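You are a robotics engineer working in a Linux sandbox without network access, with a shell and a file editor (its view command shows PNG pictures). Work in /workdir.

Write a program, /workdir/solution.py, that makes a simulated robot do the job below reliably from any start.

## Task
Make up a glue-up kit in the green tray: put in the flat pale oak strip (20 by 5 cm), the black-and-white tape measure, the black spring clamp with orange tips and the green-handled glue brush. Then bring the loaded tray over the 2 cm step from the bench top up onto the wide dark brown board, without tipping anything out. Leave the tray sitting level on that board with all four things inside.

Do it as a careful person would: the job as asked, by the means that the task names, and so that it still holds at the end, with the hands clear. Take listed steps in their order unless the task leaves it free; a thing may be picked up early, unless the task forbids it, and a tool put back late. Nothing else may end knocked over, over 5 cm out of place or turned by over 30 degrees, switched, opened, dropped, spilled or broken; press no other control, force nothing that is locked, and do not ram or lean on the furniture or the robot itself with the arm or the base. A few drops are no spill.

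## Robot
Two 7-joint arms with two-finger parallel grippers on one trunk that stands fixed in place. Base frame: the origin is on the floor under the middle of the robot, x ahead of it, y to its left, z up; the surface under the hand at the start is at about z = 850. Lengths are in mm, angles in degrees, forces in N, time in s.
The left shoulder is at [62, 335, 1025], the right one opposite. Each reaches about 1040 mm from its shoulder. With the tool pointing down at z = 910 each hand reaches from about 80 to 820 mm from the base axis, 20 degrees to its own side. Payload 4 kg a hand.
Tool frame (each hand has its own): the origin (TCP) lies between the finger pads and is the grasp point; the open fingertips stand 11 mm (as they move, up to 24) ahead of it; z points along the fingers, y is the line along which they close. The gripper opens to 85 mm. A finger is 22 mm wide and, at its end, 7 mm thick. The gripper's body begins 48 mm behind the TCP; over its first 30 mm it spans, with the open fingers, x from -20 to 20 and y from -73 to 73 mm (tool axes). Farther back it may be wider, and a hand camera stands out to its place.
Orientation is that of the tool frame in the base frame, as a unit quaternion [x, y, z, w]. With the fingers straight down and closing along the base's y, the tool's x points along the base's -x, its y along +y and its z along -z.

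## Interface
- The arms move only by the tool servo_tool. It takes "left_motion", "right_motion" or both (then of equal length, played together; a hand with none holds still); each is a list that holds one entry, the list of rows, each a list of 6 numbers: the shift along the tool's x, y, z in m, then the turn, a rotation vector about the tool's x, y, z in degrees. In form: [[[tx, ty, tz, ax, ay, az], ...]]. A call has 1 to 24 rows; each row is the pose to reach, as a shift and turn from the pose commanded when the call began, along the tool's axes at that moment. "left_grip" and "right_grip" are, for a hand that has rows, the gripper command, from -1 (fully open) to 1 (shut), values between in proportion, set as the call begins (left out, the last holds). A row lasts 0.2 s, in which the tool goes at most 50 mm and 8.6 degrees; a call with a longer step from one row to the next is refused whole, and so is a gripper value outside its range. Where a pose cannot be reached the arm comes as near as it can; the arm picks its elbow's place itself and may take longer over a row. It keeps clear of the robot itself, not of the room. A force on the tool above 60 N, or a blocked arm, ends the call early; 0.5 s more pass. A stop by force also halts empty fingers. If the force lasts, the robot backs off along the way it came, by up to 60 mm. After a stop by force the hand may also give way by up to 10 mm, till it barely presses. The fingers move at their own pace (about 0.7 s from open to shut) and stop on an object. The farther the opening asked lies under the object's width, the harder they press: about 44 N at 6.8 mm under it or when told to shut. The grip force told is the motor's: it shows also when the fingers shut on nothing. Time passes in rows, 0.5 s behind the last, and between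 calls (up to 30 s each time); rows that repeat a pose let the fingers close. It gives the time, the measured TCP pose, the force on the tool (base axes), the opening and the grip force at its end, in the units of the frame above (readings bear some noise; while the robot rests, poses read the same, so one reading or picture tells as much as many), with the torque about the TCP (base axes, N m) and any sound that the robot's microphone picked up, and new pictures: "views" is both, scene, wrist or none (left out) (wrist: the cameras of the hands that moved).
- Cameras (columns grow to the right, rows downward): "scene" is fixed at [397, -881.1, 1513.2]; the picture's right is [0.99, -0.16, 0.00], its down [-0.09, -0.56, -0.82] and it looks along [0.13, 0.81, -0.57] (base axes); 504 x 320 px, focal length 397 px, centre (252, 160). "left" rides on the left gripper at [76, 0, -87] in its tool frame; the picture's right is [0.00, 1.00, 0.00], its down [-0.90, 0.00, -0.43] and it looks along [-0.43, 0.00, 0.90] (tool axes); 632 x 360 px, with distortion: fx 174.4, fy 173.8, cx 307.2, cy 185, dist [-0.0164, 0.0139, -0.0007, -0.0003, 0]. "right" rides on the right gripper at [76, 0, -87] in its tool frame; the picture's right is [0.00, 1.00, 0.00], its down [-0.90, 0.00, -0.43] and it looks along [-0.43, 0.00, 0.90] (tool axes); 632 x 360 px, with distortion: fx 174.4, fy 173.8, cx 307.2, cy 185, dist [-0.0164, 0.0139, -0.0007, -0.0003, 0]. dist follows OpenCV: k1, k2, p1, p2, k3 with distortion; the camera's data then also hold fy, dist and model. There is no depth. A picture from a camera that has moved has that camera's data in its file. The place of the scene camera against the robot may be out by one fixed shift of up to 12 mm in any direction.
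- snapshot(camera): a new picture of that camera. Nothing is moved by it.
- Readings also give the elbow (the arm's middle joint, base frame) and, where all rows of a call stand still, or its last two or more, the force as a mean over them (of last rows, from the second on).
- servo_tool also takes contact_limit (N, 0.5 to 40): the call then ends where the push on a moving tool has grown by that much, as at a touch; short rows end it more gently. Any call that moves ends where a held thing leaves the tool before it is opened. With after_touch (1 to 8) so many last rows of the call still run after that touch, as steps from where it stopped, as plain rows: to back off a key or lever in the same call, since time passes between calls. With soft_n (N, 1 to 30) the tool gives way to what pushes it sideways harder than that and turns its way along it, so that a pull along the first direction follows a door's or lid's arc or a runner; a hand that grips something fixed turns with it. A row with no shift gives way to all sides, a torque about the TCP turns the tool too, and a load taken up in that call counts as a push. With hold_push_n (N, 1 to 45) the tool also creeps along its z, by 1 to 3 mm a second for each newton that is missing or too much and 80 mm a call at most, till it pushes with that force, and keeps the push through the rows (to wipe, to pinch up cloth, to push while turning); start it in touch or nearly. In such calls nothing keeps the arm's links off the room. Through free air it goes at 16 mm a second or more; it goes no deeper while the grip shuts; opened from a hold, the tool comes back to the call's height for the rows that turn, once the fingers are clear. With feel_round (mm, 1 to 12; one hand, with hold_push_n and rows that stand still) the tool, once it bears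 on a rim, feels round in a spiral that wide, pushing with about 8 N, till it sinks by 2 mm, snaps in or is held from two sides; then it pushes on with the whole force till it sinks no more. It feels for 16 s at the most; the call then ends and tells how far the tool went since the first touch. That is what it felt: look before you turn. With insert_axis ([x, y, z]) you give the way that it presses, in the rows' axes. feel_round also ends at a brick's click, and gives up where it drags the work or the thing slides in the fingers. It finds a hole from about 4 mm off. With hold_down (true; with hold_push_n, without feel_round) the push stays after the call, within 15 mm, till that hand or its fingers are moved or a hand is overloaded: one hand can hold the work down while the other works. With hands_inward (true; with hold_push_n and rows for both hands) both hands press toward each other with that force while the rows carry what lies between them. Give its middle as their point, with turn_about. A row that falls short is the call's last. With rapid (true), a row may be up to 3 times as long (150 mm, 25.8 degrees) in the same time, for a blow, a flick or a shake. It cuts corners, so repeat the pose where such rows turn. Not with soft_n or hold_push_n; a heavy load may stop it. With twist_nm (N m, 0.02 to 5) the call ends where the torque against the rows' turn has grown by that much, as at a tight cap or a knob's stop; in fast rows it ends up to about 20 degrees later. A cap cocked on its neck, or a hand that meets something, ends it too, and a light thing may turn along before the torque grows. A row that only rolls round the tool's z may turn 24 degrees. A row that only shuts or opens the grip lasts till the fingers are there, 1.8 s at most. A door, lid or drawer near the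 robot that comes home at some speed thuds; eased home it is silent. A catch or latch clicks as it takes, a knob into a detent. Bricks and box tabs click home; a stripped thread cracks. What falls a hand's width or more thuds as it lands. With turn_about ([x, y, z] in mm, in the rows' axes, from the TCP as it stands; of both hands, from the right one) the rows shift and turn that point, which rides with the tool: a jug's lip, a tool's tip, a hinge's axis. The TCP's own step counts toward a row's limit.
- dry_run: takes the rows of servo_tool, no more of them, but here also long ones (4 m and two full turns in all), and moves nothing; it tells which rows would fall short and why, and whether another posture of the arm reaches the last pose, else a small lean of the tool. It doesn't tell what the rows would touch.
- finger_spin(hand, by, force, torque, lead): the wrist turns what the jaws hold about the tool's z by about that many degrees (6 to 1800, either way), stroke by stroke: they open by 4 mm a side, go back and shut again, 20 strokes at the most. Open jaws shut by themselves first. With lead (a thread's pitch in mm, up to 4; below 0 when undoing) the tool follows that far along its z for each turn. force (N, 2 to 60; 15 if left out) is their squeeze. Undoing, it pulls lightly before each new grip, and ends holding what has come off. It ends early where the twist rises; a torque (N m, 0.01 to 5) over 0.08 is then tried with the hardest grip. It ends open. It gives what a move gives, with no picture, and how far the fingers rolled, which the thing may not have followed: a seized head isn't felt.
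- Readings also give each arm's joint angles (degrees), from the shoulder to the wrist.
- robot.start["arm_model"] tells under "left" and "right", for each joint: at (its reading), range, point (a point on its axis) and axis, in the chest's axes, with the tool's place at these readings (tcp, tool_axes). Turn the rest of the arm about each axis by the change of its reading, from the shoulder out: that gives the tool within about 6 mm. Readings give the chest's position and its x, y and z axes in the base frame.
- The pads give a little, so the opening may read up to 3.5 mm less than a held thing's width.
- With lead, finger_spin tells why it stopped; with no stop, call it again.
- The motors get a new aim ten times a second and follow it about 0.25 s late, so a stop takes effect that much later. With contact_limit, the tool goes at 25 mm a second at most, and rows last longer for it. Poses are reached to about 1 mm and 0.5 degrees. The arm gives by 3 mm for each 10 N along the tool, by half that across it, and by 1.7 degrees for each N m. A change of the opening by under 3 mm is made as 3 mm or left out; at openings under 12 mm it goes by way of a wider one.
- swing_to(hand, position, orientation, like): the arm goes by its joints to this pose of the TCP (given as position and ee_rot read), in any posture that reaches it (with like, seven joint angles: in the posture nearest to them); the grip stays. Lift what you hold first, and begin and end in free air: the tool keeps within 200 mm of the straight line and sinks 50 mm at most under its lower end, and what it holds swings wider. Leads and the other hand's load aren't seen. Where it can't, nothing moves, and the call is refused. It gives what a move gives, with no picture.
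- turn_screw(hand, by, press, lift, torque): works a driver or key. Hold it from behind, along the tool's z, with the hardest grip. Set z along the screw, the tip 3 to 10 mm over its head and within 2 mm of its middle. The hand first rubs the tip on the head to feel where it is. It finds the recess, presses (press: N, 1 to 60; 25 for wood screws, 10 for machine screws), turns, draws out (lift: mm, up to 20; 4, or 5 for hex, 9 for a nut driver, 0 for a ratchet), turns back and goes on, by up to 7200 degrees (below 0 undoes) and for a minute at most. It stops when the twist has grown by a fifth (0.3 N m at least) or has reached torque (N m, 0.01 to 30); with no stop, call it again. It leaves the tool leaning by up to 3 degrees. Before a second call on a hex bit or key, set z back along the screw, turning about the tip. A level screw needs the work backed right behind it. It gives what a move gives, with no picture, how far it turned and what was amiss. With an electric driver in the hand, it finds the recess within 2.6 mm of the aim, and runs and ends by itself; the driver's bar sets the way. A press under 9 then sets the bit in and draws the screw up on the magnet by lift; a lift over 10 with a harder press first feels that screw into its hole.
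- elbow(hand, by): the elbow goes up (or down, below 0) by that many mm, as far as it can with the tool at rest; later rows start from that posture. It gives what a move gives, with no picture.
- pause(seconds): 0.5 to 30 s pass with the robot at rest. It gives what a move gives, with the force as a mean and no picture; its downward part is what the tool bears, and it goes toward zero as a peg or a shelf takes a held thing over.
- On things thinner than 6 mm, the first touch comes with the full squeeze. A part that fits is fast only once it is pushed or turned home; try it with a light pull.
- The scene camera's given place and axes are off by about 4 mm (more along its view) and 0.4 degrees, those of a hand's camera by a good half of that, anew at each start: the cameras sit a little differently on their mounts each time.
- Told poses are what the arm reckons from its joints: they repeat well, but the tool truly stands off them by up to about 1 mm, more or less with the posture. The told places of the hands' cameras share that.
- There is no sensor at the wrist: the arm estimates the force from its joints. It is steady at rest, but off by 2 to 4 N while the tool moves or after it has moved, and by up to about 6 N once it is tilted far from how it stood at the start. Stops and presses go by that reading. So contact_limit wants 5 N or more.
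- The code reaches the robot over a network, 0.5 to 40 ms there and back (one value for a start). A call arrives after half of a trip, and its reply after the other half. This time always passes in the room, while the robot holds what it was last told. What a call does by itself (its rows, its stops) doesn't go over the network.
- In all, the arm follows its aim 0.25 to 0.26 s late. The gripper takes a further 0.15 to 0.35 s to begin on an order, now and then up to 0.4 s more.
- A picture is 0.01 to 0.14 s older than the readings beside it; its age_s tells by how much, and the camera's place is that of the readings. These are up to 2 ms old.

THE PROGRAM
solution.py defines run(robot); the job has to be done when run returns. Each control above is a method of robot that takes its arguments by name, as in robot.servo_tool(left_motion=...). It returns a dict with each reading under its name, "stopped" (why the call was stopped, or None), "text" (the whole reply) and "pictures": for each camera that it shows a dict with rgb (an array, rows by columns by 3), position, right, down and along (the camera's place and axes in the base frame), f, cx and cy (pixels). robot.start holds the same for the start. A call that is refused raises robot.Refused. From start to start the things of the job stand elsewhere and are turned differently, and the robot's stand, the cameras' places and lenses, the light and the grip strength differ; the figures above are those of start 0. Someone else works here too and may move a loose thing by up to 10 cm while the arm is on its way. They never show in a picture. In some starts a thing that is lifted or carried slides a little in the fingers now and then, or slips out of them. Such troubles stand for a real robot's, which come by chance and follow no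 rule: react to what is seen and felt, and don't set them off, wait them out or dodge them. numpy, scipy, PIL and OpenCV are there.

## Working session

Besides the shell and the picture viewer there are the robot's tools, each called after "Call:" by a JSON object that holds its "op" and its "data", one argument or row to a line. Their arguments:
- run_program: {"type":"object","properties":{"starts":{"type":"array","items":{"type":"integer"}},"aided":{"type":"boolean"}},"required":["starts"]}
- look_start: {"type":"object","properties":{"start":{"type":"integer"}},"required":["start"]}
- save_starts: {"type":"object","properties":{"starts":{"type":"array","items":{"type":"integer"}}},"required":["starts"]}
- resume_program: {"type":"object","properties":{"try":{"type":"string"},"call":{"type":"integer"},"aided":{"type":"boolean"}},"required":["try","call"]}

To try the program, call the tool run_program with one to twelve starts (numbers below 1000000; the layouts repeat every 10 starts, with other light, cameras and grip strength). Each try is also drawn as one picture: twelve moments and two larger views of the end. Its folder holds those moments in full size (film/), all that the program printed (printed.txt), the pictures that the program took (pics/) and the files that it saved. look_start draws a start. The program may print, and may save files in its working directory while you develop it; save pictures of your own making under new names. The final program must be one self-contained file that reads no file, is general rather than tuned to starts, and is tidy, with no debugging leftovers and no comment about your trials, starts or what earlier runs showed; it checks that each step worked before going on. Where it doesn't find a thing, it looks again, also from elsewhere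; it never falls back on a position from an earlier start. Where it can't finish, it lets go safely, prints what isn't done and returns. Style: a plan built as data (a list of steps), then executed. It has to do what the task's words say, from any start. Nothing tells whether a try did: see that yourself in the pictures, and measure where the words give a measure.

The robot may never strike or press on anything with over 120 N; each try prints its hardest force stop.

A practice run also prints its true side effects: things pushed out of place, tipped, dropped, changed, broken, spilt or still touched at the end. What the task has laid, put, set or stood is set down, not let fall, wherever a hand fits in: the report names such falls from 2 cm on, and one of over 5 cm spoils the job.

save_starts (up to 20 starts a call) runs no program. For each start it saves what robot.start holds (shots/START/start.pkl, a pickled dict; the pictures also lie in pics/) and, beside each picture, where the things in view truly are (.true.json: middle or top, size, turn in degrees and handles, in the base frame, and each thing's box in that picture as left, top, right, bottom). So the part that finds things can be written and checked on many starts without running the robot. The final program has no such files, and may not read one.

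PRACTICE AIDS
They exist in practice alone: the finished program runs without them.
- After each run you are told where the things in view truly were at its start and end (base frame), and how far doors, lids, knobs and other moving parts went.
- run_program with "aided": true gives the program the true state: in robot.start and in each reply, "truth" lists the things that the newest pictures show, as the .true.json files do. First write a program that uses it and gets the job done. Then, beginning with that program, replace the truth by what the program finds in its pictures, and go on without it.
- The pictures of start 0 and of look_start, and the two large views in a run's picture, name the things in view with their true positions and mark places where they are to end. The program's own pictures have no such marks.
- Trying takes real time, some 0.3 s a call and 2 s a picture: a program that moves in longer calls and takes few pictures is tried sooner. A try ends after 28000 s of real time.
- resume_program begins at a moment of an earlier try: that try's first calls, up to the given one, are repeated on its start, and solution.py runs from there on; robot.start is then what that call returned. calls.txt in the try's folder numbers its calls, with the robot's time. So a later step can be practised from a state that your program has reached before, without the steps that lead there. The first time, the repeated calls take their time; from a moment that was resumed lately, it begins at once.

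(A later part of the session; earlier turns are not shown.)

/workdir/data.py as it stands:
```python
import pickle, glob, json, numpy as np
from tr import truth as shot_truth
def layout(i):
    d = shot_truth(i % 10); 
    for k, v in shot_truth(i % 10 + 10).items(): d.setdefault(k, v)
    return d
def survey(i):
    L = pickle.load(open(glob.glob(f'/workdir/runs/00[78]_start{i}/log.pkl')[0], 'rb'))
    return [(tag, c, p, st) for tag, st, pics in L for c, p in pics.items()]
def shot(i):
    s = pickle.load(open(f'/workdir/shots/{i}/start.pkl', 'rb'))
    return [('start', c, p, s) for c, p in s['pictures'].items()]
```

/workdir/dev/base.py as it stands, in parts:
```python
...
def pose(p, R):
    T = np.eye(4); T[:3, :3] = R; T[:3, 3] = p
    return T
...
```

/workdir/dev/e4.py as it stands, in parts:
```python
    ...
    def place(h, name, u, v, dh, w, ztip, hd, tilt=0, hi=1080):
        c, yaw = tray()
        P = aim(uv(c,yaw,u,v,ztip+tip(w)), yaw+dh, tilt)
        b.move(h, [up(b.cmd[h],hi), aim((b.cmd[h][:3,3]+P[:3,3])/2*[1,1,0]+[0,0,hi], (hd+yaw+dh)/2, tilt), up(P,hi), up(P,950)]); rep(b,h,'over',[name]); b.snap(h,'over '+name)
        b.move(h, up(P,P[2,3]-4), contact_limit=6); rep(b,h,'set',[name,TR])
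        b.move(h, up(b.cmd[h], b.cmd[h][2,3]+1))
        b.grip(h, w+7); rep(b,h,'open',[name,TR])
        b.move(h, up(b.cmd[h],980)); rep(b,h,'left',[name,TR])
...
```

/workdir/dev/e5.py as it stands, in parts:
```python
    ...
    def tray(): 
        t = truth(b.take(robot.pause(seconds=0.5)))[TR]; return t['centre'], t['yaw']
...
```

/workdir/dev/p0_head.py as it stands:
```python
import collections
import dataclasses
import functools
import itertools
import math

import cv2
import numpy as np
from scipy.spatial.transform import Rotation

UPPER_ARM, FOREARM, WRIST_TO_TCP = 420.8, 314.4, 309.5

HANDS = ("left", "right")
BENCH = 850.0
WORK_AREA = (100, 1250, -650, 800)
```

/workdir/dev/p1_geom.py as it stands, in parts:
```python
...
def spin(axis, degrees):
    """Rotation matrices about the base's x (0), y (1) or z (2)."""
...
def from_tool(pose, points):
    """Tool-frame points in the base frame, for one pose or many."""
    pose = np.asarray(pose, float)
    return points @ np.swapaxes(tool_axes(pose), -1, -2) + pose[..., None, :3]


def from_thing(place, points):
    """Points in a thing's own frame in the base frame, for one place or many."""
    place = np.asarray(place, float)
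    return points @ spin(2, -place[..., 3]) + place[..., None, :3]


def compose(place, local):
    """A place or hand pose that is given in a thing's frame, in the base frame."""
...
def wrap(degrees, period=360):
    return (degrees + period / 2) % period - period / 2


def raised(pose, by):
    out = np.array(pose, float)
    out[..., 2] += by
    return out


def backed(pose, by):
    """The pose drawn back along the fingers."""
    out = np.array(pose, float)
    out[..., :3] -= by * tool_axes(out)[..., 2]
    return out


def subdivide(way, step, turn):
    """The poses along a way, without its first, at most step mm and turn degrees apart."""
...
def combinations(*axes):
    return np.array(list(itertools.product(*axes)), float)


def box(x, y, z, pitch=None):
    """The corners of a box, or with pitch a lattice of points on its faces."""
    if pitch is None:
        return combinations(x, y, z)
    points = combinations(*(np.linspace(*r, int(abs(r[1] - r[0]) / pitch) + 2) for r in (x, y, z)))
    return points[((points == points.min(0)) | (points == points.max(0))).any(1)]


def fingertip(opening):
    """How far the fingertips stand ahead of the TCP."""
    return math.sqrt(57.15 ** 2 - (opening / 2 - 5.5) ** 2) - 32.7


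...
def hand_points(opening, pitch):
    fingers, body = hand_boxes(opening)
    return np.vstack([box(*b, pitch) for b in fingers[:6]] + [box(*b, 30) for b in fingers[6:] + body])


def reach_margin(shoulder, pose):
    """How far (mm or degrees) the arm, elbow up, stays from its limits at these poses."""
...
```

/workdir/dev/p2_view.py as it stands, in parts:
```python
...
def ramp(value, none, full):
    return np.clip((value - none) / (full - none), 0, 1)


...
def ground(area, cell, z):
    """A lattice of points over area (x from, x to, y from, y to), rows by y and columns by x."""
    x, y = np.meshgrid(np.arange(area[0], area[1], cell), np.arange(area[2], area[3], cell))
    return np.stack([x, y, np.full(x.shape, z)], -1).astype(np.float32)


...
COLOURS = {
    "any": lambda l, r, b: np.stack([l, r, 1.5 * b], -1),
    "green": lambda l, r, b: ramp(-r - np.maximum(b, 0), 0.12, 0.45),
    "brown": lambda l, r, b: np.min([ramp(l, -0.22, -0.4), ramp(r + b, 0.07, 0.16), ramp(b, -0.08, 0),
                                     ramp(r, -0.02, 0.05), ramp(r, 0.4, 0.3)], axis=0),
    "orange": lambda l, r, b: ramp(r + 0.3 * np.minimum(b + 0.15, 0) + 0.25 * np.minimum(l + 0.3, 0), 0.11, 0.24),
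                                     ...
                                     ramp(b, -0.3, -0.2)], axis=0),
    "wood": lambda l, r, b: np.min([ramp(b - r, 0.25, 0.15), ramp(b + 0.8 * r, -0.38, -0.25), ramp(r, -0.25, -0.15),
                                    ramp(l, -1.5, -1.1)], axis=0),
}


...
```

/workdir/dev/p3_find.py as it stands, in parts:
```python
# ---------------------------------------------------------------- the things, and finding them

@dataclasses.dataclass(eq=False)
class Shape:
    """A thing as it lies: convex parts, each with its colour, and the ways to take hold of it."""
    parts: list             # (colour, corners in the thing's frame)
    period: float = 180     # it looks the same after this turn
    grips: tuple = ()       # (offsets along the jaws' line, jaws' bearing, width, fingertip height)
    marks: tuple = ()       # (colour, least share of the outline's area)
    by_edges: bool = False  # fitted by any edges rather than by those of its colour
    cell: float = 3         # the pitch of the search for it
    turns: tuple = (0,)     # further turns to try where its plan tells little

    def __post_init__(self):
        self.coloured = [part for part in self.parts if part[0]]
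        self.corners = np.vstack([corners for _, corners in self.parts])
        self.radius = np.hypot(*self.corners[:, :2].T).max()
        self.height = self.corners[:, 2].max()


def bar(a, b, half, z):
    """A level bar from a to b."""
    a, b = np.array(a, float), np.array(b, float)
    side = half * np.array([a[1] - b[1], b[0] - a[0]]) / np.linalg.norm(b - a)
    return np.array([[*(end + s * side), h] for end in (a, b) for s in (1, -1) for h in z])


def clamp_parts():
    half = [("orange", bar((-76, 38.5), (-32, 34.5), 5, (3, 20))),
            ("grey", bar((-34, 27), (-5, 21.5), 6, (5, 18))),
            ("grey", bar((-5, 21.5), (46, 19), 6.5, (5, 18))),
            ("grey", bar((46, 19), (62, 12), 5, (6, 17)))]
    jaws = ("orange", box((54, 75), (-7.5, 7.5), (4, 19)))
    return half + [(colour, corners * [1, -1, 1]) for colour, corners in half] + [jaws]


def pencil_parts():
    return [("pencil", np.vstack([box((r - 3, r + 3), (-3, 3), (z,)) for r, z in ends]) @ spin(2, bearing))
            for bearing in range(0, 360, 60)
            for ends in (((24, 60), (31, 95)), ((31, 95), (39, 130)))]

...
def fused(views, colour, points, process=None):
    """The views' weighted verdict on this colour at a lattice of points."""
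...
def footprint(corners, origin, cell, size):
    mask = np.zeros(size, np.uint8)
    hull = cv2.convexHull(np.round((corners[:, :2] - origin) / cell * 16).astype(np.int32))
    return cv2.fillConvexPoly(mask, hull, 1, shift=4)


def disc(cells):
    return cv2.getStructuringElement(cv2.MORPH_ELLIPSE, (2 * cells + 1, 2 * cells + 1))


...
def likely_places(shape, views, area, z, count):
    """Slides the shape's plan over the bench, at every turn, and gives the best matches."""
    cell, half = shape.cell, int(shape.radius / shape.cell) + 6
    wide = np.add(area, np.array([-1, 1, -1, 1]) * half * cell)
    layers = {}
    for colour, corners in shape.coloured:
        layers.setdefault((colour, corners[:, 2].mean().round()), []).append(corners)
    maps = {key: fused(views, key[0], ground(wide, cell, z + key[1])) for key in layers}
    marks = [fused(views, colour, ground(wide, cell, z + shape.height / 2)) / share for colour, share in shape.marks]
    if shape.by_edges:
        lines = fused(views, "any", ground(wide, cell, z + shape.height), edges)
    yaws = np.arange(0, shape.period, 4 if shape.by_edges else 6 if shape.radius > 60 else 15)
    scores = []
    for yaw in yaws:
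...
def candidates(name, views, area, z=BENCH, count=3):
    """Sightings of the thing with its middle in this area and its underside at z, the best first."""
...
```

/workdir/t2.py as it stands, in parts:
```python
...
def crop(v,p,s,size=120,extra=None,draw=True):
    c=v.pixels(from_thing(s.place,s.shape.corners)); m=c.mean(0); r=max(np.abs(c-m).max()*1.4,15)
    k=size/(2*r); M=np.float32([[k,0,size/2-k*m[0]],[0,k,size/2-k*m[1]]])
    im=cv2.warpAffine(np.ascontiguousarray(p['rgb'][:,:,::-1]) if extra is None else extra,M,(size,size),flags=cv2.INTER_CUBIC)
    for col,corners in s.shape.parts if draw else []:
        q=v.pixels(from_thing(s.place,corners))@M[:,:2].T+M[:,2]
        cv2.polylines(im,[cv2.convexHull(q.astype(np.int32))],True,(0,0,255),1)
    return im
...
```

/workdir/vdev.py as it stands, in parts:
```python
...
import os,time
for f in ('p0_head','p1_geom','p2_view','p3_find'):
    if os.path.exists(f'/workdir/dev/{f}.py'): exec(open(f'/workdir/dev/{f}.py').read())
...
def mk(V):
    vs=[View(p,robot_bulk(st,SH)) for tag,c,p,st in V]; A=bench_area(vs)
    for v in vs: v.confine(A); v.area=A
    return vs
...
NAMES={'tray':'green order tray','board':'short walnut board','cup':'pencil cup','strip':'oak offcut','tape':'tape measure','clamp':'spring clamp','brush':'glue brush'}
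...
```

```bash
cd /workdir; python3 - <<'EOF'
s=open('dev/p2_view.py').read()
a=s.index('    "wood": lambda'); b=s.index('}\n',a)
s=s[:a]+'''    "wood": lambda l, r, b: np.min([ramp(b - r, 0.25, 0.15), ramp(b + 0.8 * r, -0.38, -0.25), ramp(r, -0.25, -0.15),
                                    ramp(l, -1.5, -1.1)], axis=0),
    "clutter": lambda *tone: 1 - np.max([COLOURS[kind](*tone) for kind in ("wood", "green", "brown")], axis=0),
'''+s[b:]
open('dev/p2_view.py','w').write(s)
s=open('dev/p3_find.py').read()
a=s.index('@dataclasses.dataclass\nclass Sighting')
body=s[a:]
head='''
# ---------------------------------------------------------------- the things

@dataclasses.dataclass
class Hold:
    """A way to take hold: the jaws close across a line through `middle`, the fingertips at its height."""
    middle: tuple
    width: float
    play: float = 0     # how far along the line the grip may lie
    bearing: float = 0
    cost: float = 0


@dataclasses.dataclass(eq=False)
class Shape:
    """A thing as it lies: how it looks, the room it takes up and the ways to take hold of it."""
    parts: list             # (colour, corners of a convex part in the thing's frame)
    least: float            # the share of its outline that the pictures must bear out
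    solids: list = None     # its convex pieces, where these differ from the parts
    holds: tuple = ()
    period: float = 180     # it looks the same after this turn
    marks: tuple = ()       # (colour, its usual share of the thing's area at the least)
    by_edges: bool = False  # fitted by any edges rather than by those of its colour
    cell: float = 3         # the pitch of the search for it
    turns: tuple = (0,)     # turns to try where its plan tells little

    def __post_init__(self):
        self.solids = self.solids or [corners for _, corners in self.parts]
        self.corners = np.vstack(self.solids)
        self.radius = np.hypot(*self.corners[:, :2].T).max()
        self.height = self.corners[:, 2].max()
        self.sole = np.vstack([plan_points(solid) for solid in self.solids])


def plan_points(corners):
    """Points that cover a convex piece's plan, at z = 0."""
    ring = cv2.convexHull(np.float32(corners[:, :2]))[:, 0]
    ring = np.pad(np.vstack([ring, ring[:1]]), ((0, 0), (0, 2)))
    edge, coarse = (subdivide(ring, pitch, 1)[:, :3] for pitch in (8, 24))
    return np.vstack([edge, *(edge.mean(0) + share * (coarse - edge.mean(0)) for share in (0.25, 0.6))])


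def bar(a, b, half, z):
    """A level bar from a to b."""
    a, b = np.array(a, float), np.array(b, float)
    side = half * np.array([a[1] - b[1], b[0] - a[0]]) / np.linalg.norm(b - a)
    return np.array([[*(end + s * side), h] for end in (a, b) for s in (1, -1) for h in z])


def tray_shape():
    (u, v), floor = TRAY_INSIDE + 1.5, box((-119, 119), (-79, 79), (0, TRAY_FLOOR))
    ring = [(u, v), (-u, v), (-u, -v), (u, -v)]
    walls = [bar(a, b, 1.5, (0, TRAY_RIM)) for a, b in zip(ring, ring[1:] + ring[:1])]
    holds = [Hold((side * x, side * y, z), 3, play, bearing, cost)
             for x, y, play, bearing in ((u, 0, 42, 90), (0, v, 54, 0)) for side in (1, -1)
             for z, cost in ((21, 0), (28, 6))]
    return Shape([("green", box((-119.5, 119.5), (-79.5, 79.5), (0, TRAY_RIM)))], 0.33, [floor] + walls, holds, cell=6)


def cup_shape():
    pencils = [("pencil", np.vstack([box((r - 3, r + 3), (-3, 3), (z,)) for r, z in ends]) @ spin(2, bearing))
               for bearing in range(0, 360, 60) for ends in (((24, 60), (31, 95)), ((31, 95), (39, 130)))]
    return Shape(pencils, 0.13, [np.float32([58, 0, 158]) @ spin(2, np.arange(0, 360, 20))], period=60)


def clamp_shape():
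    arm = [("orange", bar((-76, 38.5), (-32, 34.5), 5, (3, 20))),
           ("grey", bar((-34, 27), (-5, 21.5), 6, (5, 18))),
           ("grey", bar((-5, 21.5), (46, 19), 6.5, (5, 18))),
           ("grey", bar((46, 19), (62, 12), 5, (6, 17)))]
    jaws = ("orange", box((54, 75), (-7.5, 7.5), (4, 19)))
    parts = arm + [(colour, corners * [1, -1, 1]) for colour, corners in arm] + [jaws]
    return Shape(parts, 0.17, holds=[Hold((19, 0, 4), 57, 6)], period=360)


def tape_shapes():
    """The tape measure standing, and lying on its side."""
    profile = [(-33, 0), (33, 0)] + [(33.5 * math.cos(a), 33.5 + 33.5 * math.sin(a)) for a in np.linspace(0, np.pi, 9)]
    marks = (("black", 0.2), ("white", 0.08))
    return [Shape([("grey", np.array([(u, v, z) for u, z in profile for v in (-16, 16)]))], 0.26,
                  holds=[Hold((0, 0, 24), 32)], marks=marks, turns=range(0, 180, 30)),
            Shape([("grey", np.array([(u, v - 33.5, z) for u, v in profile for z in (1, 32)]))], 0.26,
                  holds=[Hold((0, 0, 8), 67, bearing=bearing) for bearing in (0, 90)], period=360, marks=marks,
                  turns=range(0, 360, 40))]


def brush_shape():
    parts = [("green", box((-30, 97), (-7, 7), (2, 11))), ("grey", box((-60, -31), (-7, 7), (2, 11)))]
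    return Shape(parts, 0.26, [box((-96, 97), (-8, 8), (0, 12))], [Hold((-5, 0, 2.5), 16, 42)], period=360)


def plank_shape(colour, size, least, **more):
    u, v, z = size[0] / 2, size[1] / 2, size[2]
    faces = [(colour, box((-u, u), (-v, v), heights)) for heights in ((0, z), (z,))]
    return Shape(faces, least, [faces[0][1]], marks=((colour, 0.35),), by_edges=True, **more)


# Each thing has one shape for each way it can lie.
SHAPES = {
    "board": [plank_shape("brown", (420, 140, 22), 0.4, cell=6)],
    "tray": [tray_shape()],
    "cup": [cup_shape()],
    "strip": [plank_shape("oak", (200, 50, 18), 0.29, holds=[Hold((0, 0, 4), 50, 36)])],
    "tape": tape_shapes(),
    "clamp": [clamp_shape()],
    "brush": [brush_shape()],
}


# ---------------------------------------------------------------- finding things

'''
body=body.replace('shape.coloured','shape.parts')
open('dev/p3_find.py','w').write(head+body)
EOF
cat >> dev/p0_head.py <<'EOF'
TRAY_INSIDE, TRAY_FLOOR, TRAY_RIM = np.array([117.0, 77.0]), 3.5, 50.0
EOF
cat > dev/p4_plan.py <<'EOF'

# ---------------------------------------------------------------- free space, grips and routes

MAP_CELL = 2.0
MAP_ORIGIN = np.array(WORK_AREA[::2], float)
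MAP_SIZE = ground(WORK_AREA, MAP_CELL, BENCH).shape[:2]


def on_map(corners):
    return footprint(corners, MAP_ORIGIN, MAP_CELL, MAP_SIZE)


def clutter_heights(views, things, bench):
    """A height map of the wall and of whatever lies on the bench besides the known things."""
    heights = np.full(MAP_SIZE, BENCH, np.float32)
    known = [on_map(from_thing(thing.place, thing.shape.corners)) for name, thing in things.items() if name != "strip"]
    solid = 1 - cv2.dilate(np.max(known, 0), disc(8))
    for z in range(12, 140, 30):
        solid &= fused(views, "clutter", ground(WORK_AREA, MAP_CELL, BENCH + z)) > 0.62
        solid = cv2.morphologyEx(solid, cv2.MORPH_OPEN, disc(1))
        heights[solid > 0] = BENCH + z + 20
        solid = cv2.dilate(solid, disc(2))
    heights[:, int((bench[1] - MAP_ORIGIN[0]) / MAP_CELL):] = BENCH + 900
    return heights


class Obstacles:
    """Everything on the bench as a height map, with the free room round it at each height."""

    def __init__(self, clutter, things):
        self.heights = clutter.copy()
        for thing in things:
            for solid in thing.shape.solids:
                corners = from_thing(thing.place, solid)
                self.heights = np.maximum(self.heights, on_map(corners) * np.float32(corners[:, 2].max()))
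        self.tops = np.unique(self.heights)
        layers = [np.uint8(self.heights >= top) for top in (*self.tops, np.inf)]
        self.room = MAP_CELL * np.array([
            np.minimum(cv2.distanceTransform(1 - solid, cv2.DIST_L2, 5), 99)
            - np.minimum(cv2.distanceTransform(solid, cv2.DIST_L2, 5), 99) for solid in layers], np.float32)

    @staticmethod
    def _cells(points):
        cells = np.rint((points[..., :2] - MAP_ORIGIN) / MAP_CELL).astype(int)
        return np.clip(cells[..., 1], 0, MAP_SIZE[0] - 1), np.clip(cells[..., 0], 0, MAP_SIZE[1] - 1)

    def height(self, points):
        return self.heights[self._cells(points)]

    def clearance(self, points):
        """The least sideways room of each cloud of points; below 0 where it is inside something."""
        return self.room[(np.searchsorted(self.tops, points[..., 2]), *self._cells(points))].min(-1)


def cramped(room, wanted, least):
    """The cost of having less room than wanted; endless under the least."""
    return np.where(room < least, np.inf, 20 * (np.maximum(wanted - room, 0) / wanted) ** 2)


def hand_room(obstacles, poses, openings):
    room = np.zeros(len(poses))
    for opening in np.unique(openings):
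        these = openings == opening
        room[these] = obstacles.clearance(from_tool(poses[these], hand_points(opening, 8)))
    return room


def reach_cost(shoulder, *poses):
    return 0.6 * cramped(np.min([reach_margin(shoulder, pose) for pose in poses], 0), 16, 0)


def grip_pose(spot, heading, tilt, width):
    """The hand pose that has the pads' ends over spot, their lowest corner at its height."""
    tip, lean = fingertip(width), math.radians(tilt)
    back = (tip - 8) * math.sin(lean)
    rise = tip * math.cos(lean) + 11 * abs(math.sin(lean))
    return compose([*spot, heading], [-back, 0, rise, 0, tilt, 0])


GRIP = np.dtype([("pose", float, 6), ("width", float), ("opening", float), ("cost", float)])
TILTS = {0: 0, -15: 3, -25: 6, -35: 10, -45: 16, 15: 4, 25: 9, 35: 16}      # tilt: its cost


@functools.lru_cache(None)
def grips_of(shape):
    """All grips of a shape, with the hand's pose in its frame."""
    grips = []
    for hold in shape.holds:
        for offset in np.linspace(-hold.play, hold.play, 1 + 2 * min(int(hold.play / 6), 3)):
            spot = compose([*hold.middle, hold.bearing], [offset, 0, 0, 0])[:3]
            for flip, tilt, spare in itertools.product((0, 180), TILTS, (12, 22)):
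                grips.append((grip_pose(spot, hold.bearing + flip, tilt, hold.width), hold.width,
                              min(hold.width + spare, 85), hold.cost + TILTS[tilt] + 0.3 * abs(offset)))
    return np.array(grips, GRIP)


def hover(place, level):
    """The place lifted to the carrying level."""
    return raised(place, np.maximum(level - place[..., 2], 20))


def pick_costs(shoulder, place, grips, level, obstacles):
    poses = compose(place, grips["pose"])
    look = backed(poses, LOOK_BACK)
    room = np.minimum(*(hand_room(obstacles, pose, grips["opening"]) for pose in (poses, look)))
    return (grips["cost"] + 1.5 * cramped(room, 10, -3)
            + reach_cost(shoulder, poses, look, compose(hover(place, level), grips["pose"])))


def best_pair(shoulder, grips, grip_costs, goals, goal_costs, level, obstacles, bound=np.inf):
    """The cheapest way to set a thing down, as (cost, grip, goal); None where none is under the bound."""
    least = (grip_costs[:, None] + goal_costs).ravel()
    order, best = np.argsort(least), None
    for start in range(0, len(order), 1000):
        pairs = order[start:start + 1000]
        pairs = pairs[least[pairs] < bound]
        if not len(pairs):
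            break
        grip, goal = grips[pairs // len(goals)], goals[pairs % len(goals)]
        poses = compose(goal, grip["pose"])
        cost = least[pairs] + reach_cost(shoulder, poses, compose(hover(goal, level), grip["pose"]))
        open_ = cost < bound
        room = hand_room(obstacles, poses[open_], np.minimum(grip["width"][open_] + RELEASE, 85))
        cost[open_] += cramped(room, 8, 0)
        if cost.min() < bound:
            bound, best = cost.min(), (cost.min(), grip[cost.argmin()], goal[cost.argmin()])
    return best


def goals_in_tray(shape, tray, obstacles, aside):
    """Places for a thing in the tray and their costs; aside is the tray's axis along which it should make room."""
    local = combinations(range(-92, 93, 4), range(-56, 57, 4), [0], range(0, 360, 90))
    corners = from_thing(local, shape.corners)[..., :2]
    fits = (np.abs(corners) < TRAY_INSIDE - 2).all((1, 2))
    places, corners = compose(tray, local[fits]), corners[fits]
    sole = from_thing(places, shape.sole)
    places[:, 2] = obstacles.height(sole).max(1)
    sole[..., 2] = places[:, 2:3] + 1
    borne = np.mean([(obstacles.height(sole + shift) > sole[..., 2] - 3).mean(1)
                     for shift in combinations((-6, 6), (-6, 6), [0])], 0)
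    depth = tray[2] + TRAY_RIM - places[:, 2]
    costs = np.where(depth > 15, cramped(obstacles.clearance(sole), 10, 1) + 60 * (1 - borne) - 0.4 * depth, np.inf)
    if aside is not None:
        costs -= 0.6 * np.maximum(corners[..., aside].min(1), -corners[..., aside].max(1))
    return places, costs


def goals_on_board(shape, board, obstacles):
    """Places for the tray on the board, the middle and the board's own direction costing least."""
    local = combinations(range(-75, 76, 15), [0], [board.shape.height], np.add.outer((0, 180), range(-24, 25, 8)).flat)
    places = compose(board.place, local)
    room = obstacles.clearance(from_thing(raised(places, 1), shape.sole))
    return places, 0.6 * np.abs(local[:, 0]) + 2 * np.abs(wrap(local[:, 3], 180)) + cramped(room, 20, 2)


def goals_on_bench(shape, bench, obstacles):
    """Free places on the bench, clear of its edges, and their costs."""
    edge = shape.radius + 15
    places = combinations(np.arange(bench[0] + edge, 760, 40), np.arange(bench[2] + edge, bench[3] - edge, 40),
                          [BENCH], range(0, 360, 30))
    room = obstacles.clearance(from_thing(raised(places, 1), shape.sole))
    return places[room > 14], 1.5 * cramped(room[room > 14], 50, 0)


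def route(shoulder, start, end, bulk, obstacles, sag):
    """The shortest low way between two hand poses that keeps the bulk (tool frame), sagging, clear."""
    def room(poses):
        return obstacles.clearance(raised(from_tool(poses, bulk), -sag))

    turn = wrap(end[3] - start[3])
    ends = [np.array([*end[:3], start[3] + by, *end[4:]]) for by in (turn, turn - math.copysign(360, turn))]
    spots = combinations(range(200, 950, 70), range(-500, 600, 70), max(start[2], end[2]) + np.array([0, 50, 120]))
    ways = []
    for last in ends:
        vias = [(start + last) / 2] + [np.array([*spot, *(start + share * (last - start))[3:]])
                                       for spot in spots for share in (0.5, 0, 1)]
        ways += [np.linspace(start, via, 3).tolist() + np.linspace(via, last, 3)[1:].tolist() for via in vias]
    ways = np.array(ways)
    steps = np.abs(np.diff(ways, axis=1))
    lengths = np.linalg.norm(steps[..., :3] * [1, 1, 4], axis=-1).sum(1) + steps[..., 3].sum(1)
    wanted = min(25, room(np.array([start, end])).min()) - 2
    margin = min(0, reach_margin(shoulder, np.array([start, end])).min()) - 1
    best, best_room = None, min(wanted, 5)
    for way in ways[np.argsort(np.round(lengths), kind="stable")]:
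        poses = subdivide(way, 25, 8)
        if reach_margin(shoulder, poses).min() < margin:
            continue
        least = room(poses).min()
        if least >= wanted:
            return way
        if least > best_room:
            best, best_room = way, least
    return best


def ready_pose(shoulder, pose):
    """A pose above this one, in free air and well within reach."""
    pulls = np.arange(-150, 400, 25.0)
    inward = (shoulder - pose[:3])[:2] / np.linalg.norm((shoulder - pose[:3])[:2])
    poses = np.tile([*pose[:2], max(pose[2], FREE_AIR), *pose[3:]], (len(pulls), 1))
    poses[:, :2] += pulls[:, None] * inward
    return poses[np.argmax(np.minimum(reach_margin(shoulder, poses), 12) - 0.01 * np.abs(pulls)
                           - 0.1 * np.maximum(poses[:, 0] - 750, 0))]
EOF
cat >> dev/p0_head.py <<'EOF'
FREE_AIR, LOOK_BACK, RELEASE = 1100.0, 90.0, 8.0
EOF
sed -i "s/for f in ('p0_head','p1_geom','p2_view','p3_find'):/for f in ('p0_head','p1_geom','p2_view','p3_find','p4_plan','p5_job'):/" vdev.py
cat > t3.py <<'EOF'
from vdev import *
ims=[]; store={}
for i in range(30,40):
    vs=mk(survey(i)); A=vs[0].area; t0=time.time()
    things={n:candidates(n,vs,A)[0] for n in NAMES}
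    H=clutter_heights([v for v in vs if v.on_hand],things,A)
    store[i%10]=(A,H,{n:(SHAPES[n].index(s.shape),s.place) for n,s in things.items()})
    O=Obstacles(H,things.values()); print(i,A,len(O.tops),round(time.time()-t0,1))
    im=np.stack([np.clip((O.heights-850)*4,0,255)]*2+[np.clip((H-850)*4,0,255)],-1).astype(np.uint8)
    im[H>850,:2]=0
    ims.append(cv2.resize(im[::-1][70:-60],None,fx=.62,fy=.62,interpolation=cv2.INTER_AREA))
pickle.dump(store,open('v/store.pkl','wb'))
cv2.imwrite('v/a.png',np.vstack([np.hstack(ims[:5]),np.hstack(ims[5:])]))
EOF
python3 t3.py
```

```text
30 [ 175. 1090. -400.  645.] 17 4.9
31 [ 170. 1085. -445.  600.] 17 4.5
32 [ 170. 1090. -450.  600.] 17 4.6
33 [ 170. 1095. -400.  645.] 17 4.3
34 [ 230. 1160. -345.  605.] 17 4.2
35 [ 215. 1140. -450.  600.] 17 4.4
36 [ 225. 1160. -450.  600.] 17 4.1
37 [ 225. 1140. -450.  600.] 17 4.1
38 [ 175. 1085. -450.  595.] 17 4.1
39 [ 165. 1095. -495.  550.] 17 3.9
```

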